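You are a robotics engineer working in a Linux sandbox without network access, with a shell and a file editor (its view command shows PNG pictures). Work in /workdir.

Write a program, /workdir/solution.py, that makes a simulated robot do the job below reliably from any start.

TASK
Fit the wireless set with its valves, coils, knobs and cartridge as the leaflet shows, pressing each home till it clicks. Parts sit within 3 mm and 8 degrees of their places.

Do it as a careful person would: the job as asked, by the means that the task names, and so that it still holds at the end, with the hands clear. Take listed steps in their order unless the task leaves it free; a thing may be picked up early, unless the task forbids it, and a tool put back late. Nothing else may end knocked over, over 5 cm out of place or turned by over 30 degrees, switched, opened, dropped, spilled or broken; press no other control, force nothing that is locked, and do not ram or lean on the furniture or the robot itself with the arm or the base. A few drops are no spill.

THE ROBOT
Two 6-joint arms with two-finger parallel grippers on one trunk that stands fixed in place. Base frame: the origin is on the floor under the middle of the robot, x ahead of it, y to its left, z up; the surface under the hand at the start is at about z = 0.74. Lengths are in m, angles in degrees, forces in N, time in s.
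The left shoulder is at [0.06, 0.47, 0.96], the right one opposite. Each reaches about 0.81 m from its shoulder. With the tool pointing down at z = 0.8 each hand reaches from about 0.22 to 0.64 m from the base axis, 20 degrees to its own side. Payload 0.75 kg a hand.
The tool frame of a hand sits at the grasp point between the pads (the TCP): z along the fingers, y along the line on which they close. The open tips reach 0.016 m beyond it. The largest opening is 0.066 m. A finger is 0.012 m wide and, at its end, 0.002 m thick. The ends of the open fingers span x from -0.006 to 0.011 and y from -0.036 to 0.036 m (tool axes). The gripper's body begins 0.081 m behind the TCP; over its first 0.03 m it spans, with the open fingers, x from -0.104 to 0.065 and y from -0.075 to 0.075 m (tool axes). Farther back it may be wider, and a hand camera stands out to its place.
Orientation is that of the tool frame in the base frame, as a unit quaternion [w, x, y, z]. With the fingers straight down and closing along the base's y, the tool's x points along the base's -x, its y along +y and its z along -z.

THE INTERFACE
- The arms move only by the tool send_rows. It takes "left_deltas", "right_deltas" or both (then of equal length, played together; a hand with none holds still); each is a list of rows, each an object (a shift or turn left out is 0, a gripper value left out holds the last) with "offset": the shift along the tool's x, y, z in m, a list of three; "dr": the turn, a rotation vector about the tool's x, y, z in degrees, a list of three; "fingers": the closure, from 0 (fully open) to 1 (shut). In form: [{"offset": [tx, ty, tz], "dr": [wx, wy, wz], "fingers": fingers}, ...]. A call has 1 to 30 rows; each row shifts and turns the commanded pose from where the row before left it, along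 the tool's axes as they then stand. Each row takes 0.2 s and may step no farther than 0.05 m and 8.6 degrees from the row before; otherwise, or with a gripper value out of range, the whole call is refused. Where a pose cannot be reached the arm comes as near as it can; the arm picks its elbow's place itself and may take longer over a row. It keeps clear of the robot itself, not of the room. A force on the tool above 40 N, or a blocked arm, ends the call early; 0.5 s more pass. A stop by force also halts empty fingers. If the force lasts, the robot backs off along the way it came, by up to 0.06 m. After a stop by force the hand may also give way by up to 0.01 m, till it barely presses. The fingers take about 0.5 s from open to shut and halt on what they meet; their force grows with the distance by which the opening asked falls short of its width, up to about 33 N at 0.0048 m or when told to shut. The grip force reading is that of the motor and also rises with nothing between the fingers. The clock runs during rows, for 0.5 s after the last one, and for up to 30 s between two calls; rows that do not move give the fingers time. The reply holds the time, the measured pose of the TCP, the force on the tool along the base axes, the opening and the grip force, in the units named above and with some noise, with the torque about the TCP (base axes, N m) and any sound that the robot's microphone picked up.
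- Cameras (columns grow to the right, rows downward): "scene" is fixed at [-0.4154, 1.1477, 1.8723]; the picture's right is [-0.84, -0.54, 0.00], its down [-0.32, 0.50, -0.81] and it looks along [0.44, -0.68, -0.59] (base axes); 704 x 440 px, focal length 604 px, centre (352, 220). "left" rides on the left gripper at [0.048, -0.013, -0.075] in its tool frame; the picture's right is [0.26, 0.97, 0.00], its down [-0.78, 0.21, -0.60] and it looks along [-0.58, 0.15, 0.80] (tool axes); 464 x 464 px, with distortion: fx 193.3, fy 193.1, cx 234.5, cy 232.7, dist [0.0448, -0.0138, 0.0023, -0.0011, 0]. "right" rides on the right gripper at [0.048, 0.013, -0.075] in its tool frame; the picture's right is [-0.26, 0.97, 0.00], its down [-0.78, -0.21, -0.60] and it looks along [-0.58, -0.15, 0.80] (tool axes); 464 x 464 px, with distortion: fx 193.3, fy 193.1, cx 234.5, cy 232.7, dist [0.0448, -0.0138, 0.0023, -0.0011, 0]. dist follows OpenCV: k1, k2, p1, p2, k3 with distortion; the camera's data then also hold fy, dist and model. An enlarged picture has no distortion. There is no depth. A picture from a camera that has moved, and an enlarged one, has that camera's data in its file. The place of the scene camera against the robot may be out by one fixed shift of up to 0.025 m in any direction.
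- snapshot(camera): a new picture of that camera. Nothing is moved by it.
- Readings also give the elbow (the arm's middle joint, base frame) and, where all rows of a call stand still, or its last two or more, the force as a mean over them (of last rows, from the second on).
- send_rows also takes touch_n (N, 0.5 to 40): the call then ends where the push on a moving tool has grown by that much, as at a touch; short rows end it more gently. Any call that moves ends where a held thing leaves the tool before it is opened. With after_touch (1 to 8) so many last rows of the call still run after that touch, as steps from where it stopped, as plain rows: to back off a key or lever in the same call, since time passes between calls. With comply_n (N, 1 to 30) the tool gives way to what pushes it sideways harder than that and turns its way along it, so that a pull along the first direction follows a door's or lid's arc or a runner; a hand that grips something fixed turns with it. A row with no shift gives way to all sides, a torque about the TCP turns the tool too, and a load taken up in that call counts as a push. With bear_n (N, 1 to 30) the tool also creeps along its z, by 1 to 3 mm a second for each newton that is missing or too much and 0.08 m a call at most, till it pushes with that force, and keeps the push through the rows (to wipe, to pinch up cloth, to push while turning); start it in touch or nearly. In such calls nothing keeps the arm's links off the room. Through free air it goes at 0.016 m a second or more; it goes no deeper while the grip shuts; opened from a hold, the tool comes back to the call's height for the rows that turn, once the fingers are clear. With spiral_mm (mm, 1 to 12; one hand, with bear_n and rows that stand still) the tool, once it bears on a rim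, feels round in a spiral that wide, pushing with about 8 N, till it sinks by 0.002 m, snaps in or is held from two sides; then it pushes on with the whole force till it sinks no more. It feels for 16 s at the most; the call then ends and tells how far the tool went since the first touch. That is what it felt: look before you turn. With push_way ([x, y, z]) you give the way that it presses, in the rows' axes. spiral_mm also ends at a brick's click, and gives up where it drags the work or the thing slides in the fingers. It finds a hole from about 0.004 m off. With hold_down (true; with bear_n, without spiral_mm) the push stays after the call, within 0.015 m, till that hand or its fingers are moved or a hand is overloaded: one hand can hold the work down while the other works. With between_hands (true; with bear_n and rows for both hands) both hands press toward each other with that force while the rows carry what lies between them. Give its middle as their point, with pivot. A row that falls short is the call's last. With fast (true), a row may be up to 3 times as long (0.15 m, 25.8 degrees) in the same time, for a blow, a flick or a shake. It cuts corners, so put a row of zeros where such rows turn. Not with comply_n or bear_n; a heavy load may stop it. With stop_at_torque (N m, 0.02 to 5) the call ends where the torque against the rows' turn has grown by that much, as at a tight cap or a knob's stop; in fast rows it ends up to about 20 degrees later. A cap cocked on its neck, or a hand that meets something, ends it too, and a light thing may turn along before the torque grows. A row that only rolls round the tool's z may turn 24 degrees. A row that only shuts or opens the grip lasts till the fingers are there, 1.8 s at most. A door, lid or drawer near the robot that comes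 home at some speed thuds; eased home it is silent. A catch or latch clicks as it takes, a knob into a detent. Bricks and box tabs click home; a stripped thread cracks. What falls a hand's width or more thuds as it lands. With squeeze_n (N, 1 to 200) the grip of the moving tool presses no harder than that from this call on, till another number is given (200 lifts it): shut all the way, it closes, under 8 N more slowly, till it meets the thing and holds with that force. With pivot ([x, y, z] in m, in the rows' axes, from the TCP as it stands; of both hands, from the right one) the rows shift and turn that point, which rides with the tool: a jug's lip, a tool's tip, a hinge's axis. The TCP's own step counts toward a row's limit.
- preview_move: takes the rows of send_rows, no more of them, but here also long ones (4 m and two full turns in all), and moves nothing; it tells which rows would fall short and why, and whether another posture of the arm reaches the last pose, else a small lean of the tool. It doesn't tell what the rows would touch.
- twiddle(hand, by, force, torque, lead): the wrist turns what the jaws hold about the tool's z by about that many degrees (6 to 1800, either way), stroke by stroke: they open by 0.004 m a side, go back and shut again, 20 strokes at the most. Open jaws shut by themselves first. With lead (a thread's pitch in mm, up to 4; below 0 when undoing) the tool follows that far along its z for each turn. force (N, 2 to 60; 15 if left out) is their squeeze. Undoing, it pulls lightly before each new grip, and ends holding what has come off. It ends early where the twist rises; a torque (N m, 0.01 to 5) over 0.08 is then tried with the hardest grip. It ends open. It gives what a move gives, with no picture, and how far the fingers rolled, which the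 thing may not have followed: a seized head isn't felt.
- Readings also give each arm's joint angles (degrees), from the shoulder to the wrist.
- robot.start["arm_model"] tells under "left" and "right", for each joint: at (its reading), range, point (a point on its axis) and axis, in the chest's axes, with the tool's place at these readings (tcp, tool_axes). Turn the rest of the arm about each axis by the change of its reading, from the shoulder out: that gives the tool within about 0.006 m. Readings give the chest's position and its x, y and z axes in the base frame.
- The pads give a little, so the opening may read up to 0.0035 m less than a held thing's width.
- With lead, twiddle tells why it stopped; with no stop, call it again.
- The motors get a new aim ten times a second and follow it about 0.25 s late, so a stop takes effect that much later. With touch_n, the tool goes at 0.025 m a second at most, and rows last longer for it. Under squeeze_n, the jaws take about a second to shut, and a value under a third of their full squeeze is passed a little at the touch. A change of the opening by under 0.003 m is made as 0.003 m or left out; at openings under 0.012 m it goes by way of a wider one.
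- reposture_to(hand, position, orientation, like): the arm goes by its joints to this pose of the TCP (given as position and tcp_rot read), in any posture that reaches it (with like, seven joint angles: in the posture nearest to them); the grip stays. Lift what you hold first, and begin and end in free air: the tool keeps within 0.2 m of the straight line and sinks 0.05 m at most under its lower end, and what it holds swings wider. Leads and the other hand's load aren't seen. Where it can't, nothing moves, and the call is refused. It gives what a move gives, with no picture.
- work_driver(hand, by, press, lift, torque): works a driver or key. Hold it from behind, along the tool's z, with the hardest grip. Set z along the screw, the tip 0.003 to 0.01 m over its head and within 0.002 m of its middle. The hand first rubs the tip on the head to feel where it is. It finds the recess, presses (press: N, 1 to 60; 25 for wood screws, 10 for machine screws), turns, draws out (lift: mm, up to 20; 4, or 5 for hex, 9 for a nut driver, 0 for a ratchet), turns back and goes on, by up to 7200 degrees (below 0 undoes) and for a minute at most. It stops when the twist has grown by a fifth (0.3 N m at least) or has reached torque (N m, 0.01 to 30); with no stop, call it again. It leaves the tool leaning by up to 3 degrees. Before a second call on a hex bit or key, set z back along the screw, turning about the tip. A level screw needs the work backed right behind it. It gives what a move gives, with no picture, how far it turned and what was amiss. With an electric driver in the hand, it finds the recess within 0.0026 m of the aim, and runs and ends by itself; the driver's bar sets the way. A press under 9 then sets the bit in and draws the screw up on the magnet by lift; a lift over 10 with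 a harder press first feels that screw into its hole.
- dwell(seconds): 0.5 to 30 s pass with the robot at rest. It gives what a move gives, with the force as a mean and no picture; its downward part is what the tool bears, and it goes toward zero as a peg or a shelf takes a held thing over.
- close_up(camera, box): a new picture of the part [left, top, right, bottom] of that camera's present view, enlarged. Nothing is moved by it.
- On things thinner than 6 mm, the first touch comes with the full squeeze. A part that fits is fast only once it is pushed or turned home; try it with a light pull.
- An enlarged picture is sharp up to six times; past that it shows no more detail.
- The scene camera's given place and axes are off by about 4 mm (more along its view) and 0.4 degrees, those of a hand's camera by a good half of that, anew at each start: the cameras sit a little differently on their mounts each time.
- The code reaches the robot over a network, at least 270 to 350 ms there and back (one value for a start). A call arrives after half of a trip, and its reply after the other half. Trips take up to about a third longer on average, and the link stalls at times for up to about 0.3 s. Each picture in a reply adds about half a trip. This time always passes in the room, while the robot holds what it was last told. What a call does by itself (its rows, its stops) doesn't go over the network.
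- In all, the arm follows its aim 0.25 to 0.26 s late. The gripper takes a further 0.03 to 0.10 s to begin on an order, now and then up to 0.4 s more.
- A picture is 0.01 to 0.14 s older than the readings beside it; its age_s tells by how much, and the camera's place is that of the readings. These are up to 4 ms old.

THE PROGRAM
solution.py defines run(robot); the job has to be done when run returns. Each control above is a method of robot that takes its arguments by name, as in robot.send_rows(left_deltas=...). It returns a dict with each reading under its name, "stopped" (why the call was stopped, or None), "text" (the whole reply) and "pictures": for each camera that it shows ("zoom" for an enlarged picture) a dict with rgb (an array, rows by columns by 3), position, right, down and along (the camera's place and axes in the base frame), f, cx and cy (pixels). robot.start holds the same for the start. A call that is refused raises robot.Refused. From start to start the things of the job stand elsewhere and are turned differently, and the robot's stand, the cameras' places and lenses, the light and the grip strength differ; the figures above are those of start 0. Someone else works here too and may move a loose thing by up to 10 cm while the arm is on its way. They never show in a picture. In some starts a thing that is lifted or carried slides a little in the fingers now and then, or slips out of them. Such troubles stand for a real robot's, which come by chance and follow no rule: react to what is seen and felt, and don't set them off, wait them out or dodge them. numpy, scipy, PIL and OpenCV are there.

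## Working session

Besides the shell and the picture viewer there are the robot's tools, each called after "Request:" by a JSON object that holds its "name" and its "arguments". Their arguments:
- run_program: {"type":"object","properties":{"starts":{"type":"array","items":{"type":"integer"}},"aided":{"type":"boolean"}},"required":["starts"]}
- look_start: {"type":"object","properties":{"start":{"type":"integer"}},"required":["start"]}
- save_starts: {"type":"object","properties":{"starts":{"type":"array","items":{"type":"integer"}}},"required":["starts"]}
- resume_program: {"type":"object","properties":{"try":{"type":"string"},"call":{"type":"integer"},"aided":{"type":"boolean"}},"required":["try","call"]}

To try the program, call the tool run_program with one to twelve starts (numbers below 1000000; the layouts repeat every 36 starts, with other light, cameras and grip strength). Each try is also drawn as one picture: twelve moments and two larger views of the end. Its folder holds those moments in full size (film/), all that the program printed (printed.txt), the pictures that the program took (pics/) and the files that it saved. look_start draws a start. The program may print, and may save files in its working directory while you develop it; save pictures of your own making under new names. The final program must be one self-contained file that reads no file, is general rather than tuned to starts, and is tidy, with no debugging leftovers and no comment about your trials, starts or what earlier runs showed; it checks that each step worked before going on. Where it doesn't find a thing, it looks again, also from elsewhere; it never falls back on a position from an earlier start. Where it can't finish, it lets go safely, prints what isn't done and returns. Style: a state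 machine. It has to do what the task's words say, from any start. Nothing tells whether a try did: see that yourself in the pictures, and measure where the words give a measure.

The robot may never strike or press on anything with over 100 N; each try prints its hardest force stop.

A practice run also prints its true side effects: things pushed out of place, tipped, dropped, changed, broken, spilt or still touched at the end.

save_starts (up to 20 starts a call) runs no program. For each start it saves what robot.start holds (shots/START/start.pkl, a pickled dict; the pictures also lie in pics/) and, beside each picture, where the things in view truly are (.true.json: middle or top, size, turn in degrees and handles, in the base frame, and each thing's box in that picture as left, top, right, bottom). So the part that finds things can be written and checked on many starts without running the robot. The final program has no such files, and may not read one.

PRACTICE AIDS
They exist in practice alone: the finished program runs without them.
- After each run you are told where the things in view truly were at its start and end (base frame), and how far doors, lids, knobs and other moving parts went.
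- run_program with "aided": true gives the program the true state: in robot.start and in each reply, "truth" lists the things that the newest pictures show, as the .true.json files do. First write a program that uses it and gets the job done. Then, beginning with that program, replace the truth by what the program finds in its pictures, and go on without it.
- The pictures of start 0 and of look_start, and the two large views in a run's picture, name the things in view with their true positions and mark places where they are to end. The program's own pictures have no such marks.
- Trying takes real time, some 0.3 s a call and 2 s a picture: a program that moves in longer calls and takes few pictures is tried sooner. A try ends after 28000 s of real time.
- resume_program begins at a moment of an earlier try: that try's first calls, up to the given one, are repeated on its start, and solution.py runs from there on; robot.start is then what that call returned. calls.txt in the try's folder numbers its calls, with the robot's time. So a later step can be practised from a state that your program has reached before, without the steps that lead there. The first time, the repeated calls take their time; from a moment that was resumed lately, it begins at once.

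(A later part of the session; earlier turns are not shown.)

```bash
cd /workdir && wc -l src/*.py && cat src/a_geom.py
```

```text
  126 src/a_geom.py
  270 src/b_shapes.py
  222 src/c_models.py
  187 src/d_arm.py
   54 src/dev0.py
   20 src/dev1.py
   17 src/e1.py
   37 src/e2.py
   10 src/e3.py
   27 src/e4.py
   16 src/e5.py
   28 src/e6.py
   11 src/e7.py
   14 src/e8.py
   59 src/e_find.py
   27 src/kin.py
 1125 total
import cv2
import numpy as np
from scipy import ndimage
from scipy.optimize import least_squares
from scipy.spatial import ConvexHull
from scipy.spatial.transform import Rotation

MM = 0.001
DEG = np.pi / 180
TABLE_Z = 0.74
UP = np.array([0.0, 0.0, 1.0])


# ---------------------------------------------------------------- poses

def rot(axis, angle):
    """Turn(s) about the x, y or z axis (0, 1, 2)."""
    angle = np.asarray(angle, float)
    i, j = (axis + 1) % 3, (axis + 2) % 3
    R = np.zeros(angle.shape + (3, 3))
    R[..., axis, axis] = 1
    R[..., i, i] = R[..., j, j] = np.cos(angle)
    R[..., j, i] = np.sin(angle)
    R[..., i, j] = -np.sin(angle)
    return R


def pose(R=np.eye(3), p=(0, 0, 0)):
    R, p = np.asarray(R, float), np.asarray(p, float)
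    T = np.zeros(np.broadcast_shapes(R.shape[:-2], p.shape[:-1]) + (4, 4))
    T[..., :3, :3], T[..., :3, 3], T[..., 3, 3] = R, p, 1
    return T


def shift(x=0.0, y=0.0, z=0.0):
    return pose(p=(x, y, z))


def moved(T, by):
    """The pose shifted along the axes it is given in."""
    return pose(T[..., :3, :3], T[..., :3, 3] + by)


def inverse(T):
    R = np.swapaxes(T[..., :3, :3], -1, -2)
    return pose(R, -(R @ T[..., :3, 3:])[..., 0])


def apply(T, points):
    return np.asarray(points, float) @ np.swapaxes(T[..., :3, :3], -1, -2) + (
        T[..., None, :3, 3] if np.ndim(points) > 1 else T[..., :3, 3])


def from_step(step):
    """Pose from six numbers: a shift and a rotation vector."""
    return pose(Rotation.from_rotvec(step[..., 3:]).as_matrix(), step[..., :3])


def to_step(T):
    return np.concatenate([T[..., :3, 3], Rotation.from_matrix(T[..., :3, :3]).as_rotvec()], -1)


def between(A, B, parts):
    """Poses on the straight way from A to B, at the given fractions."""
    return A @ from_step(np.outer(parts, to_step(inverse(A) @ B)))


def norm(v):
    return np.linalg.norm(v, axis=-1)


def unit(v):
    return v / np.maximum(norm(v), 1e-12)[..., None]


def heading(v):
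    return np.arctan2(v[..., 1], v[..., 0])


def wrap(angle, period=2 * np.pi):
    return (angle + period / 2) % period - period / 2


# ---------------------------------------------------------------- kinematics

UPPER_ARM = np.array([0.05955, 0.0, 0.3])
FOREARM, HAND = 0.3, 0.1997
LINK_TO_TOOL = np.array([[0.0, 0, 1], [0, 1, 0], [-1, 0, 0]])
Q_LOW = np.array([-150, -95, 24, -168, 12, -168]) * DEG
Q_HIGH = np.array([150, 67, 170, 168, 118, 168]) * DEG


def links(shoulder, q):
    """Tool pose, elbow, wrist and the six joint axes for joint angles q."""
    R, axes = np.eye(3), []
    for n, (axis, zero) in enumerate(zip((2, 1, 1, 0, 1, 0), (0, 0, -np.pi / 2, 0, 0, 0))):
        R = R @ rot(axis, q[..., n] + zero)
        axes.append(R[..., axis])
        if n == 1:
            elbow = shoulder + R @ UPPER_ARM
    wrist = elbow + FOREARM * axes[3]
    return pose(R @ LINK_TO_TOOL, wrist + HAND * axes[5]), elbow, wrist, np.stack(axes, -2)


def forward(shoulder, q):
    return links(shoulder, q)[0]


def solve(shoulder, T):
    """Joint angles (elbow up, wrist bent forward) for tool poses; NaN where out of reach."""
    w = T[..., :3, 3] - HAND * T[..., :3, 2] - shoulder
    upper, kink = norm(UPPER_ARM), np.arctan2(UPPER_ARM[0], UPPER_ARM[2])
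    with np.errstate(invalid="ignore"):
        bend = np.arccos((norm(w) ** 2 - upper ** 2 - FOREARM ** 2) / (2 * upper * FOREARM))
    q0, q2 = heading(w), bend + kink
    q1 = (np.arctan2(norm(w[..., :2]), w[..., 2]) - kink
          - np.arctan2(FOREARM * np.sin(bend), upper + FOREARM * np.cos(bend)))
    M = np.swapaxes(rot(2, q0) @ rot(1, q1 + q2 - np.pi / 2), -1, -2) @ T[..., :3, :3] @ LINK_TO_TOOL.T
    return np.stack([q0, q1, q2, np.arctan2(M[..., 1, 0], -M[..., 2, 0]),
                     np.arccos(np.clip(M[..., 0, 0], -1, 1)), np.arctan2(M[..., 0, 1], M[..., 0, 2])], -1)


def joint_margin(q):
    """Angle to the nearest joint limit; negative beyond a limit or out of reach."""
    return np.nan_to_num(np.minimum(q - Q_LOW, Q_HIGH - q).min(-1), nan=-1.0)
```

```bash
cd /workdir && cat src/b_shapes.py
```

```text
# ---------------------------------------------------------------- shapes and their outlines

def tone(rgb):
    """Colours on a log scale, where light and colour cast only add a constant."""
    return np.log(np.asarray(rgb, np.float32) + 12)


WOOD, PINE, PANEL = tone((170, 122, 72)), tone((225, 185, 115)), tone((78, 76, 70))
IVORY, HOLE, BLACK = tone((220, 214, 192)), tone((30, 27, 22)), tone((50, 48, 45))
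RED, GREEN, YELLOW = tone((180, 55, 55)), tone((66, 120, 66)), tone((190, 140, 38))
BRASS, STEEL = tone((200, 158, 45)), tone((135, 130, 120))
BROWN, GLASS = tone((92, 52, 38)), tone((112, 102, 86))


def hue(tones):
    """Red against green, green against blue, and brightness."""
    return tones @ np.array([[1, -1, 0], [0, 1, -1], [1 / 3] * 3], np.float32).T


CLASSES = {"wood": (WOOD, 0.07, 0.12, 0.3), "pine": (PINE, 0.05, 0.1, 0.2), "red": (RED, 0.25, 0.15, 0.5),
           "green": (GREEN, 0.2, 0.2, 0.5), "yellow": (YELLOW, 0.12, 0.25, 0.5), "brown": (BROWN, 0.15, 0.12, 0.35),
           "grey": (PANEL, 0.09, 0.12, 0.45), "white": (IVORY, 0.09, 0.12, 0.3)}


def box(x, y, z):
    return np.array([(a, b, c) for a in x for b in y for c in z], float)


def lathe(profile, at=(0, 0), sides=24, axis=2):
    """Points of a turned solid; the profile lists (radius, height)."""
    a = (np.arange(sides) + 0.5) * 2 * np.pi / sides
    points = np.concatenate([np.stack([at[0] + r * np.cos(a), at[1] + r * np.sin(a), 0 * a + h], 1)
                             for r, h in profile])
    return np.roll(points, axis + 1, 1)


def decal(outline, z):
    return np.array([(x, y, z + dz) for x, y in outline for dz in (0.0, 0.03)])


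def dot(at, radius, z):
    return lathe([(radius, z), (radius, z + 0.03)], at, 16)


class Shape:
    """A rigid thing made of convex solids, each given as (points in mm, colour, weight of its outline)."""

    def __init__(self, solids):
        planes, rows = [], []
        for index, (points, _, weight) in enumerate(solids):
            points = np.asarray(points, float) * MM
            hull = ConvexHull(points)
            planes.append(np.unique(hull.equations.round(7), axis=0))
            pitch = np.clip(norm(np.ptp(points, axis=0)) / 30, 0.6 * MM, 4 * MM)
            for face, corners in enumerate(hull.simplices if weight else []):
                for k, other in enumerate(hull.neighbors[face]):
                    n1, n2 = hull.equations[face, :3], hull.equations[other, :3]
                    a, b = points[np.delete(corners, k)]
                    length = norm(b - a)
                    if other > face and n1 @ n2 < 0.9999 and length > 0.1 * MM:
                        count = int(np.ceil(length / pitch))
                        rows += [np.r_[a + (b - a) * (i + 0.5) / count, (b - a) / count, n1, n2, index, weight]
                                 for i in range(count)]
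        self.planes = np.concatenate(planes).astype(np.float32)
        self.first_plane = np.cumsum([0] + [len(p) for p in planes[:-1]])
        self.colours = np.array([colour for _, colour, _ in solids])
        self.corners = np.concatenate([points for points, _, _ in solids]) * MM
        rows = np.array(rows).reshape(-1, 14)
        self.points, self.spans, self.face_a, self.face_b = np.split(rows[:, :12], 4, 1)
        self.owner, self.weights = rows[:, 12].astype(int), rows[:, 13]

    def outline(self, eye):
        """Which edge samples lie on the silhouette of their solid."""
        sight = eye - self.points
        return np.flatnonzero(np.sum(sight * self.face_a, 1) * np.sum(sight * self.face_b, 1) < 0)

    def first_hit(self, eye, targets):
        """For rays from eye: the fraction of the way to each target where they meet a solid, and its colour."""
        outside = (self.planes[:, :3] @ eye + self.planes[:, 3]).astype(np.float32)
        slope = (targets - eye).astype(np.float32) @ self.planes[:, :3].T
        slope[np.abs(slope) < 1e-9] = 1e-9
        t = -outside / slope
        enter = np.maximum.reduceat(np.where(slope < 0, t, 0), self.first_plane, 1)
        leave = np.minimum.reduceat(np.where(slope > 0, t, np.inf), self.first_plane, 1)
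        enter[enter >= leave] = np.inf
        return enter.min(1), self.colours[enter.argmin(1)]


class View:
    """A picture without distortion and the pose T of its camera (x right, y down, z ahead)."""

    def __init__(self, picture):
        self.rgb = np.asarray(picture["rgb"])
        self.f, self.centre = picture["f"], np.array([picture["cx"], picture["cy"]]) - 0.5
        axes = np.array([picture["right"], picture["down"], picture["along"]]).T
        self.T = pose(Rotation.from_matrix(axes).as_matrix(), picture["position"])
        self.size = np.array(self.rgb.shape[1::-1])
        self.layers = {}

    def tones(self, blur):
        if blur not in self.layers:
            self.layers[blur] = tone(cv2.GaussianBlur(self.rgb.astype(np.float32), (0, 0), blur))
        return self.layers[blur]

    def likeness(self, names):
        """For each pixel, how surely it has one of these colours; the table top sets the white balance."""
        if "classes" not in self.layers:
            hues = hue(self.tones(0.7))
            cast = hues[::4, ::4].reshape(-1, 3) - hue(WOOD)
            wooden = np.all(np.abs(cast) < (0.15, 0.2, 0.6), 1)
            hues = hues - (np.median(cast[wooden], 0) if wooden.mean() > 0.05 else 0)
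            odds = {name: np.exp(-0.5 * np.sum(((hues - hue(colour)) / np.float32(spread)) ** 2, -1))
                    for name, (colour, *spread) in CLASSES.items()}
            total = sum(odds.values()) + 0.003
            self.layers["classes"] = {name: layer / total for name, layer in odds.items()}
        return sum(self.layers["classes"][name] for name in names.split())

    def covered(self, others):
        """The pixels that these shapes take up."""
        grid = np.stack(np.meshgrid(*(np.arange(1.5, n, 4) for n in self.size)), -1)
        far = self.T[:3, 3] + self.rays(grid.reshape(-1, 2))
        hit = np.zeros(len(far), bool)
        for shape, T in others:
            hit |= shape.first_hit(apply(inverse(T), self.T[:3, 3]), apply(inverse(T), far))[0] < np.inf
        return cv2.resize(hit.reshape(grid.shape[:2]).astype(np.uint8), tuple(self.size)) > 0

    def read_off(self, layer, points):
        """The layer's values where these points are seen; NaN outside the picture."""
        seen = apply(inverse(self.T), points.reshape(-1, 3))
        pixels = np.rint(self.pixels(seen))
        inside = self.holds(pixels) & (seen[:, 2] > 0.02)
        column, row = (pixels * inside[:, None]).astype(int).T
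        return np.where(inside, layer[row, column], np.nan).reshape(points.shape[:-1])

    def pixels(self, points):
        """Pixels of points in the camera's frame."""
        return self.centre + self.f * points[..., :2] / np.maximum(points[..., 2:], 1e-3)

    def project(self, points):
        return self.pixels(apply(inverse(self.T), points))

    def rays(self, pixels):
        flat = (np.asarray(pixels, float) - self.centre) / self.f
        return np.concatenate([flat, np.ones(flat.shape[:-1] + (1,))], -1) @ self.T[:3, :3].T

    def holds(self, pixels, border=0):
        return np.all((pixels >= border) & (pixels <= self.size - 1 - border), -1)

    def sample(self, pixels, blur):
        grid = pixels.reshape(len(pixels), -1, 2).astype(np.float32)
        values = cv2.remap(self.tones(blur), grid, None, cv2.INTER_LINEAR, borderMode=cv2.BORDER_REPLICATE)
        return values.reshape(pixels.shape[:-1] + (3,))


class Edges:
    """The outline of a shape as a view should show it, with the contrast expected across each sample."""

    def __init__(self, view, shape, T, others=(), spacing=2.5):
        to_camera = inverse(view.T) @ T
        eye = inverse(to_camera)[:3, 3]
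        keep = shape.outline(eye)
        seen = apply(to_camera, shape.points[keep])
        keep = keep[(seen[:, 2] > 0.02) & view.holds(view.pixels(seen), 3)]
        points, spans = shape.points[keep], shape.spans[keep]
        length = norm(view.pixels(apply(to_camera, points + spans / 2))
                      - view.pixels(apply(to_camera, points - spans / 2)))
        spaced = np.diff(np.floor(np.cumsum(np.minimum(length / spacing, 1))), prepend=0) > 0
        keep, points, spans = keep[spaced], points[spaced], spans[spaced]
        out = unit(np.cross(points - eye, spans))
        out *= np.sign(np.sum(out * (shape.face_a[keep] + shape.face_b[keep]), 1))[:, None]
        beside = apply(T, points + out * (1.5 * norm(points - eye) / view.f)[:, None])
        depth, behind = np.full(len(keep), np.inf), np.tile(WOOD, (len(keep), 1))
        for other, where in [(shape, T), *others] if len(keep) else []:
            back = inverse(where)
            hit, colour = other.first_hit(apply(back, view.T[:3, 3]), apply(back, beside))
            behind[hit < depth], depth = colour[hit < depth], np.minimum(hit, depth)
        contrast = shape.colours[shape.owner[keep]] - behind
        light = contrast.mean(1, keepdims=True)
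        probe = contrast - light + 0.12 * light
        strength = np.sum(probe * contrast, 1)
        good = (depth > 1 - 8 / view.f) & (strength > 0.03)
        self.view, self.points, self.owner = view, points[good], shape.owner[keep][good]
        self.probe = (probe / np.maximum(strength, 0.03)[:, None])[good].astype(np.float32)
        self.weights = (shape.weights[keep] * np.clip(length[spaced] / spacing, 1, 3))[good]
        self.pixels_per_metre = view.f / np.median(norm(self.points - eye)) if good.any() else 0.0
        here = self.pixels(T)
        self.along = unit(view.pixels(apply(to_camera, self.points + 0.1 * spans[good])) - here)
        self.normals = self.along[:, ::-1] * (1, -1)
        outward = view.pixels(apply(to_camera, self.points + 1e-4 * out[good])) - here
        self.normals *= np.sign(np.sum(self.normals * outward, 1))[:, None]

    def pixels(self, T):
        return self.view.pixels(apply(inverse(self.view.T) @ T, self.points))

    def agreement(self, pixels, blur):
        """How much of the expected contrast is there (0 to 1), for sets of pixels of the samples."""
        reach = 1.5 * blur * self.normals
        step = self.view.sample(pixels - reach, blur) - self.view.sample(pixels + reach, blur)
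        return np.clip(np.sum(step * self.probe, -1) / 0.6, -0.3, 1)

    def search(self, T, reach):
        """The best edge within reach (pixels) across each sample, and how sure it is."""
        blur = 0.7 if reach < 7 else 1.4
        offsets = np.arange(-reach - 2 * blur, reach + 2.1 * blur, blur)
        start = self.pixels(T)
        grid = start[:, None] + offsets[None, :, None] * self.normals[:, None]
        colours = sum(self.view.sample(grid + side * self.along[:, None], blur) for side in (-1.2, 0, 1.2)) / 3
        level = np.einsum("nkc,nc->nk", colours, self.probe)
        fall = (level[:, :-2] - level[:, 2:]) * 1.6
        peak = (fall[:, 1:-1] >= fall[:, :-2]) & (fall[:, 1:-1] >= fall[:, 2:])
        merit = np.minimum(fall[:, 1:-1], 1) * peak * np.exp(-0.5 * (offsets[2:-2] / (0.8 * reach)) ** 2)
        best, rows = merit.argmax(1) + 1, np.arange(len(start))
        a, b, c = fall[rows, best - 1], fall[rows, best], fall[rows, best + 1]
        offset = offsets[best + 1] + blur * np.clip(0.5 * (a - c) / np.minimum(a - 2 * b + c, -1e-6), -1, 1)
        sure = np.clip((b - 0.12) / 0.3, 0, 1) * peak[rows, best - 1]
        return start + offset[:, None] * self.normals, sure


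class Fit:
    """A shape's pose, fitted to its outline in views.

    spread is the doubt of the guess along and about the axes of frame, the shape's own by default.
    """

    def __init__(self, views, shape, guess, spread, others=(), reach=4 * MM, frame=None, start=None):
        frame = guess if frame is None else frame
        local, prior = inverse(frame) @ guess, np.diag(1 / np.asarray(spread, float) ** 2)
        self.T = guess if start is None else start
        self.count, self.support, self.edges, self.stiffness = 0, 0.0, [], prior
        state = to_step(inverse(frame) @ self.T @ inverse(local))
        for narrowing in (1, 0.6, 0.3, 0.15, 0):
            self.edges = [e for e in (Edges(v, shape, self.T, others) for v in views) if len(e.points) > 3]
            if not self.edges:
                return
            reaches = [max(2.5, narrowing * reach * e.pixels_per_metre) for e in self.edges]
            found = [e.search(self.T, r) for e, r in zip(self.edges, reaches)]
            sure, weights = np.concatenate([s for _, s in found]), np.concatenate([e.weights for e in self.edges])
            scale = np.concatenate([np.full(len(e.points), r) for e, r in zip(self.edges, reaches)])
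            for tight in (0.6, 0.35, 0.2, 0.2):
                trials = frame @ from_step(state + np.vstack([np.zeros(6), 1e-5 * np.eye(6)])) @ local
                misses = np.concatenate([np.sum((e.pixels(trials) - at) * e.normals, -1)
                                         for e, (at, _) in zip(self.edges, found)], 1)
                miss, slope = misses[0], (misses[1:] - misses[0]) / 1e-5
                width = np.maximum(0.7, tight * scale)
                trust = sure * weights / (1 + (miss / width) ** 2) ** 2 / (3 * width) ** 2
                self.stiffness = (slope * trust) @ slope.T + prior
                state = state - np.linalg.solve(self.stiffness, (slope * trust) @ miss + prior @ state)
            self.T = frame @ from_step(state) @ local
        self.met = (sure > 0.3) & (np.abs(miss) < 1.5)
        self.owner = np.concatenate([e.owner for e in self.edges])
        self.count, self.support = int(self.met.sum()), float(np.average(self.met, weights=weights))

    def support_of(self, solids):
        """The share of these solids' outline that was found, and how many samples of it were in view."""
        chosen = np.isin(self.owner, solids) if self.edges else np.zeros(0, bool)
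        return (float(self.met[chosen].mean()) if chosen.any() else 0.0), int(chosen.sum())


def slide_onto(view, shape, T, reach, others=()):
    """The pose, shifted across the view by up to reach, at which the outline agrees best; and that agreement."""
    edges = Edges(view, shape, T, others, spacing=5)
    if len(edges.points) < 8:
        return T, 0.0
    blur = float(np.clip(np.round(reach * edges.pixels_per_metre / 9), 1, 6))
    steps = np.arange(-reach, reach + 1e-9, 1.4 * blur / edges.pixels_per_metre)
    shifts = np.stack(np.meshgrid(steps, steps), -1).reshape(-1, 2) @ view.T[:3, :2].T
    scores = np.average(edges.agreement(edges.pixels(moved(T, shifts)), blur), 1, edges.weights)
    return moved(T, shifts[scores.argmax()]), float(scores.max())
```

```bash
cd /workdir && cat src/c_models.py
```

```text
# ---------------------------------------------------------------- what things look like (mm)

PANEL_Z, SOCKET_Z = 62, 74
COIL_SOCKETS = {"red coil": (-152, 45), "green coil": (-103, 45)}
VALVE_SOCKETS = [(-20, 50), (55, 50), (130, 50)]
SPINDLES = [(-105, -45), (105, -45)]
CLIPS = (0, -45)
COIL_PINS = [(0, -9), (0, 9)]
VALVE_PINS = [(x, y) for x in (-7, 7) for y in (-7, 7)]


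def socket_solids(at, half, pins, colour):
    x, y = at
    body = box((x - half[0], x + half[0]), (y - half[1], y + half[1]), (PANEL_Z, SOCKET_Z))
    return [(body, colour, 1)] + [(dot((x + a, y + b), 2.1, SOCKET_Z), HOLE, 1) for a, b in pins]


def set_shape():
    solids = [(box((-190, 190), (-105, 105), (0, 8)), BROWN, 0), (box((-184, 184), (-99, 99), (8, 60)), BROWN, 0),
              (box((-177.7, 177.7), (-92.7, 92.7), (PANEL_Z - 0.1, PANEL_Z)), PANEL, 0.3)]
    solids += socket_solids(COIL_SOCKETS["red coil"], (11, 19), COIL_PINS, RED)
    solids += socket_solids(COIL_SOCKETS["green coil"], (11, 19), COIL_PINS, GREEN)
    for at in VALVE_SOCKETS:
        solids += socket_solids(at, (18, 18), VALVE_PINS, IVORY)
    for x, y in SPINDLES:
        solids += [(decal([(x - 4.5, -6.6), (x + 4.5, -6.6), (x, -14.5)], PANEL_Z), IVORY, 1),
                   (lathe([(9, PANEL_Z), (9, 64.2)], (x, y)), BRASS, 0.5),
                   (lathe([(3, 64.2), (3, 81), (1.6, 84)], (x, y), 12), BRASS, 0.5)]
    clip = [box((14.6, 22.7), (-9.8, 9.8), (PANEL_Z, 65.6)), box((24.6, 26.4), (-5.6, 5.6), (PANEL_Z, 72.8)),
            box((15.8, 21.4), (6.45, 9.35), (65.6, 72.1)), box((15.8, 21.4), (-9.35, -6.45), (65.6, 72.1))]
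    return Shape(solids + [(points * (side, 1, 1) + (*CLIPS, 0), BRASS, 0.5) for points in clip for side in (-1, 1)])


def pin_solids(pins, length):
    return [(lathe([(0.5, -length), (1.7, 3 - length), (1.7, 0)], at, 10), BRASS, 1) for at in pins]


def valve_shape():
    return Shape(pin_solids(VALVE_PINS, 12) + [
        (lathe([(14.9, 0), (14.9, 21)], sides=32), BROWN, 1),
        (lathe([(12.5, 21), (18.5, 48), (19, 55), (14.5, 71.5)]), GLASS, 0.3),
        (lathe([(14.5, 71.5), (11.5, 81), (5, 87.5)]), STEEL, 0.1)])


def coil_shape(colour):
    ring = np.stack(np.split(lathe([(r, x) for r in (11.5, 25.5) for x in (-9, 9)], (0, 41.3), 24, 0), 4), 1)
    return Shape(pin_solids(COIL_PINS, 11.5) + [(box((-7.8, 7.8), (-16, 16), (0, 15.5)), BLACK, 1)]
                 + [(np.vstack([ring[k - 1], ring[k]]), colour, 1) for k in range(24)])


def knob_shape():
    ticks = [decal([(r, w) for r in (22.6 if k % 3 else 21, 26.5) for w in (-0.5, 0.5)], 4) @ rot(2, k * 10 * DEG).T
             for k in range(36)]
    return Shape([(lathe([(28, 0), (28, 4)], sides=36), BLACK, 1), (lathe([(15.3, 4), (15.3, 23)]), BLACK, 1)]
                 + [(tick, IVORY, 0.4) for tick in ticks])


def cartridge_shape():
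    return Shape([(lathe([(5.4, -14.4), (5.4, 14.4)], axis=0), YELLOW, 1)]
                 + [(lathe([(6, 14.4 * side), (6, 23 * side)], axis=0), STEEL, 0.6) for side in (-1, 1)])


def block_shape(length, breadth, height):
    return Shape([(box((-length / 2, length / 2), (-breadth / 2, breadth / 2), (0, height)), PINE, 1)])


def gripper_shape(width):
    """Everything of the hand that may hide things from its camera."""
    half = width / 2 / MM
    sections = [(17, 8, 0, 4), (-25, 22, 0, 18), (-57, 33, 1, 29), (-81, 26, 3, 30)]
    fingers = [np.concatenate([box((-x, x), (side * (half + inner), side * (half + outer)), (z,))
                               for z, x, inner, outer in sections]) for side in (-1, 1)]
    return Shape([(points, BLACK, 0) for points in fingers + [box((-36, 24), (-77, 77), (-140, -79))]])


# ---------------------------------------------------------------- kinds of things

DOWN = np.diag([-1.0, 1.0, -1.0])


def slab(x, y, z):
    """A box as an obstacle: its pose, half sizes and corner radius."""
    low, high = np.array([x, y, z], float).T * MM
    return pose(p=(low + high) / 2), (high - low) / 2, 0.0


def drum(radius, span, at=(0, 0), axis=2):
    """A cylinder as an obstacle."""
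    T = pose(np.roll(np.eye(3), axis + 1, 0), np.roll([*at, np.mean(span)], axis + 1) * MM)
    return T, np.array([0, 0, np.ptp(span) / 2]) * MM, radius * MM


def turns(axis, degrees):
    return rot(axis, np.asarray(degrees, float) * DEG)


def combined(*factors):
    """All products of one turn from each factor."""
    product = np.eye(3)[None]
    for factor in factors:
        product = (product[:, None] @ np.reshape(factor, (1, -1, 3, 3))).reshape(-1, 3, 3)
    return product


def rim(half_x, half_y, z):
    """Points along the sides of a rectangle."""
    t = np.linspace(-0.9, 0.9, 5)
    return np.vstack([box(t * half_x, (-half_y, half_y), (z,)), box((-half_x, half_x), t * half_y, (z,))])


class Kind:
    """What one kind of thing looks like and how much room it takes.

    probes are groups of points with the colours that they should show, the most telling group first;
    lying are the turns in which it usually lies, apart from its heading.
    """

    def __init__(self, name, shape, bulk, probes, headings, count=1, lying=np.eye(3), pitch=8 * MM):
        self.name, self.shape, self.bulk, self.count, self.pitch = name, shape, bulk, count, pitch
        self.probes = [(names, np.asarray(points, float) * MM) for names, points in probes]
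        self.lying, self.headings = np.reshape(lying, (-1, 3, 3)), turns(2, headings)
        self.envelope = Shape([(shape.corners / MM, BLACK, 0)])
        self.middle = (shape.corners.min(0) + shape.corners.max(0)) / 2
        self.size = 2 * norm(shape.corners - self.middle).max()
        self.spins = np.eye(3)[None]

    def resting(self, R, floor=TABLE_Z):
        """Poses with these turns that touch the floor, with the middle over the origin."""
        lowest = (self.shape.corners @ R[..., 2, :, None])[..., 0].min(-1)
        return pose(R, np.concatenate([-(R @ self.middle)[..., :2], (floor - lowest)[..., None]], -1))


class Part(Kind):
    """A kind that goes into the set.

    seats are its places (mm), entered straight down over the length travel; symmetry are the turns that leave it
    the same; spins are turns that only its small features tell apart; grips list (turn of the tool, held point,
    its depth along the fingers, the width there, cost); balls cover it while it is carried.
    """

    def __init__(self, *basics, seats, travel, symmetry, spins, odd, grips, balls, **options):
        super().__init__(*basics, pitch=4 * MM, **options)
        self.seats, self.travel = pose(p=np.array(seats) * MM), travel * MM
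        self.symmetry, self.spins, self.odd, self.balls = pose(symmetry), spins, odd, np.array(balls, float) * MM
        R, point, depth, width, cost = (np.array(column, float) for column in zip(*grips))
        self.grips = self.symmetry[:, None] @ pose(R, (point - R[..., 2] * depth[:, None]) * MM)
        self.widths, self.costs = width * MM, cost


def leaning(lean, R=np.eye(3)):
    return R @ rot(1, -lean * DEG) @ DOWN


def block_kind(name, length, breadth, height):
    x, y = length / 2, breadth / 2
    return Kind(name, block_shape(length, breadth, height), [slab((-x, x), (-y, y), (0, height))],
                [("pine", rim(x - 6, y - 6, height)), ("wood", rim(x + 12, y + 12, height / 2))], range(0, 180, 6),
                pitch=np.clip(breadth / 9, 4, 8) * MM)


def coil_kind(name, colour):
    return Part(name, coil_shape(colour), [drum(25.5, (-9, 9), (0, 41.3), 0), slab((-8, 8), (-16, 16), (-8, 16))],
                [(name.split()[0], lathe([(18.5, 0)], (0, 41.3), 12, 0)), ("grey", box((-3,), (-10, 0, 10), (4, 10))),
                 ("wood pine", lathe([(37, 0)], (0, 41.3), 10, 0)[:5])],
                range(0, 360, 12), lying=turns(1, 91), seats=[(*COIL_SOCKETS[name], SOCKET_Z)], travel=11.5,
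                symmetry=turns(2, (0, 180)), spins=np.eye(3)[None],
                odd=combined(turns(1, (0, 25, 50, 70)), turns(0, range(-90, 91, 30))),
                grips=[(leaning(lean, turns(0, swing)), (-2, 0, 41.3), 10, 51, (abs(lean - 50) + abs(swing)) / 60)
                       for lean in (10, 25, 40, 50, 60, 70) for swing in (-30, -15, 0, 15, 30)],
                balls=[(0, y, z, 12) for y, z in ((-8, 0), (8, 0), (-14, 30), (14, 30), (-14, 52), (14, 52))])


RADIO = Kind("set", set_shape(),
             [slab((-190, 190), (-105, 105), (0, 8)), slab((-184, 184), (-99, 99), (0, PANEL_Z)),
              slab((-163, -92), (26, 64), (0, SOCKET_Z))]
             + [slab((x - 18, x + 18), (y - 18, y + 18), (0, SOCKET_Z)) for x, y in VALVE_SOCKETS]
             + [drum(3, (0, 84), at) for at in SPINDLES] + [slab(x, (-55, -35), (0, 72)) for x in ((-26, -15), (15, 26))],
             [("red", box((-157, -147), (33, 45, 57), (SOCKET_Z,))), ("green", box((-108, -98), (33, 45, 57), (SOCKET_Z,))),
              ("white", box((-30, -10, 45, 65, 120, 140), (38, 62), (SOCKET_Z,))),
              ("grey", box((-160, -65, 17, 92, 163), (-70, 5, 80), (PANEL_Z,)))], range(0, 360, 3), pitch=6 * MM)

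LEAFLET = Kind("leaflet", Shape([(box((0, 190), (-210, 210), (0,)).tolist() + [(141, -210, 265), (141, 210, 265)], IVORY, 1)]),
               [(pose(rot(1, 28 * DEG), np.array([141, 0, 95]) * MM), np.array([80, 212, 150]) * MM, 0.0)],
               [("white grey", box((8, 16), np.linspace(-195, 195, 9), (20,))),
                ("wood pine", box((-14,), np.linspace(-195, 195, 9), (0,))),
                ("wood pine", box((0, 15), (-228, 228), (0,)))], range(-18, 19, 2))

BLOCKS = [block_kind("coil block", 150, 80, 25), block_kind("valve block", 210, 70, 25),
          block_kind("cartridge rest", 50, 30, 12)]

CARTRIDGE = Part("cartridge", cartridge_shape(), [drum(6, (-23, 23), axis=0)],
                 [("yellow", box((-10, -5, 0, 5, 10), (-1.5, 1.5), (0,))), ("grey white", box((-18, 18), (-1, 1), (1,))),
                  ("wood pine", box((-18, 0, 18), (-14, 14), (0,)))],
                 range(0, 180, 10), seats=[(*CLIPS, 71.6)], travel=7,
                 symmetry=combined(turns(2, (0, 180)), turns(0, range(0, 360, 15))), spins=np.eye(3)[None],
                 odd=turns(1, (-30, -15, 0, 15, 30, 90)),
                 grips=[(leaning(lean), (0, 0, 0), 12.5, 11, abs(lean) / 50) for lean in (-15, 0, 15, 25)],
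                 balls=[(x, 0, 0, 6) for x in (-18, 0, 18)])

KNOB = Part("knob", knob_shape(), [drum(28, (0, 4)), drum(15.5, (0, 23))],
            [("grey white", np.vstack([lathe([(r, 4)], sides=r // 2) for r in (10, 20)])),
             ("wood pine", lathe([(37, 2)], sides=14))],
            [0], count=2, seats=[(*at, 65) for at in SPINDLES], travel=19,
            symmetry=turns(2, range(0, 360, 15)), spins=turns(2, range(-14, 15, 2)),
            odd=turns(1, (0, 20, 40, 65, 90, 124, 180)),
            grips=[(leaning(lean), (0, 0, 14), 9, 30.5, abs(lean - 10) / 60) for lean in (-15, 0, 10, 20, 30, 40)],
            balls=[(*point[:2], 4, 7) for point in lathe([(22, 0)], sides=8)])

VALVE = Part("valve", valve_shape(), [drum(10, (-12, 0)), drum(15, (0, 84)), drum(19, (42, 64))],
             [("brown", box((0,), (-7, 0, 7), (5, 10, 16))), ("grey white", box((0,), (-6, 6), (32, 43, 54, 65, 76))),
              ("wood pine", box((8,), (-31, 31), (5, 30, 55, 80)))],
             range(0, 360, 10), count=3, lying=turns(1, (86, 75, 103)), seats=[(*at, SOCKET_Z) for at in VALVE_SOCKETS],
             travel=12, symmetry=turns(2, range(0, 360, 90)), spins=turns(2, range(-45, 45, 6)),
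             odd=turns(1, (0, 30, 55, 86, 120)),
             grips=[(leaning(lean, turns(2, spin)), (0, 0, 53), 6, 38, abs(lean - 50) / 60)
                    for lean in (40, 50, 60, 70) for spin in range(0, 90, 10)],
             balls=[(0, 0, -3, 11), (0, 0, 12, 16), (0, 0, 50, 19), (0, 0, 73, 15)])

STEPS = [[CARTRIDGE], [KNOB], [coil_kind("red coil", RED), coil_kind("green coil", GREEN)], [VALVE]]
PARTS = [kind for step in STEPS for kind in step]
```

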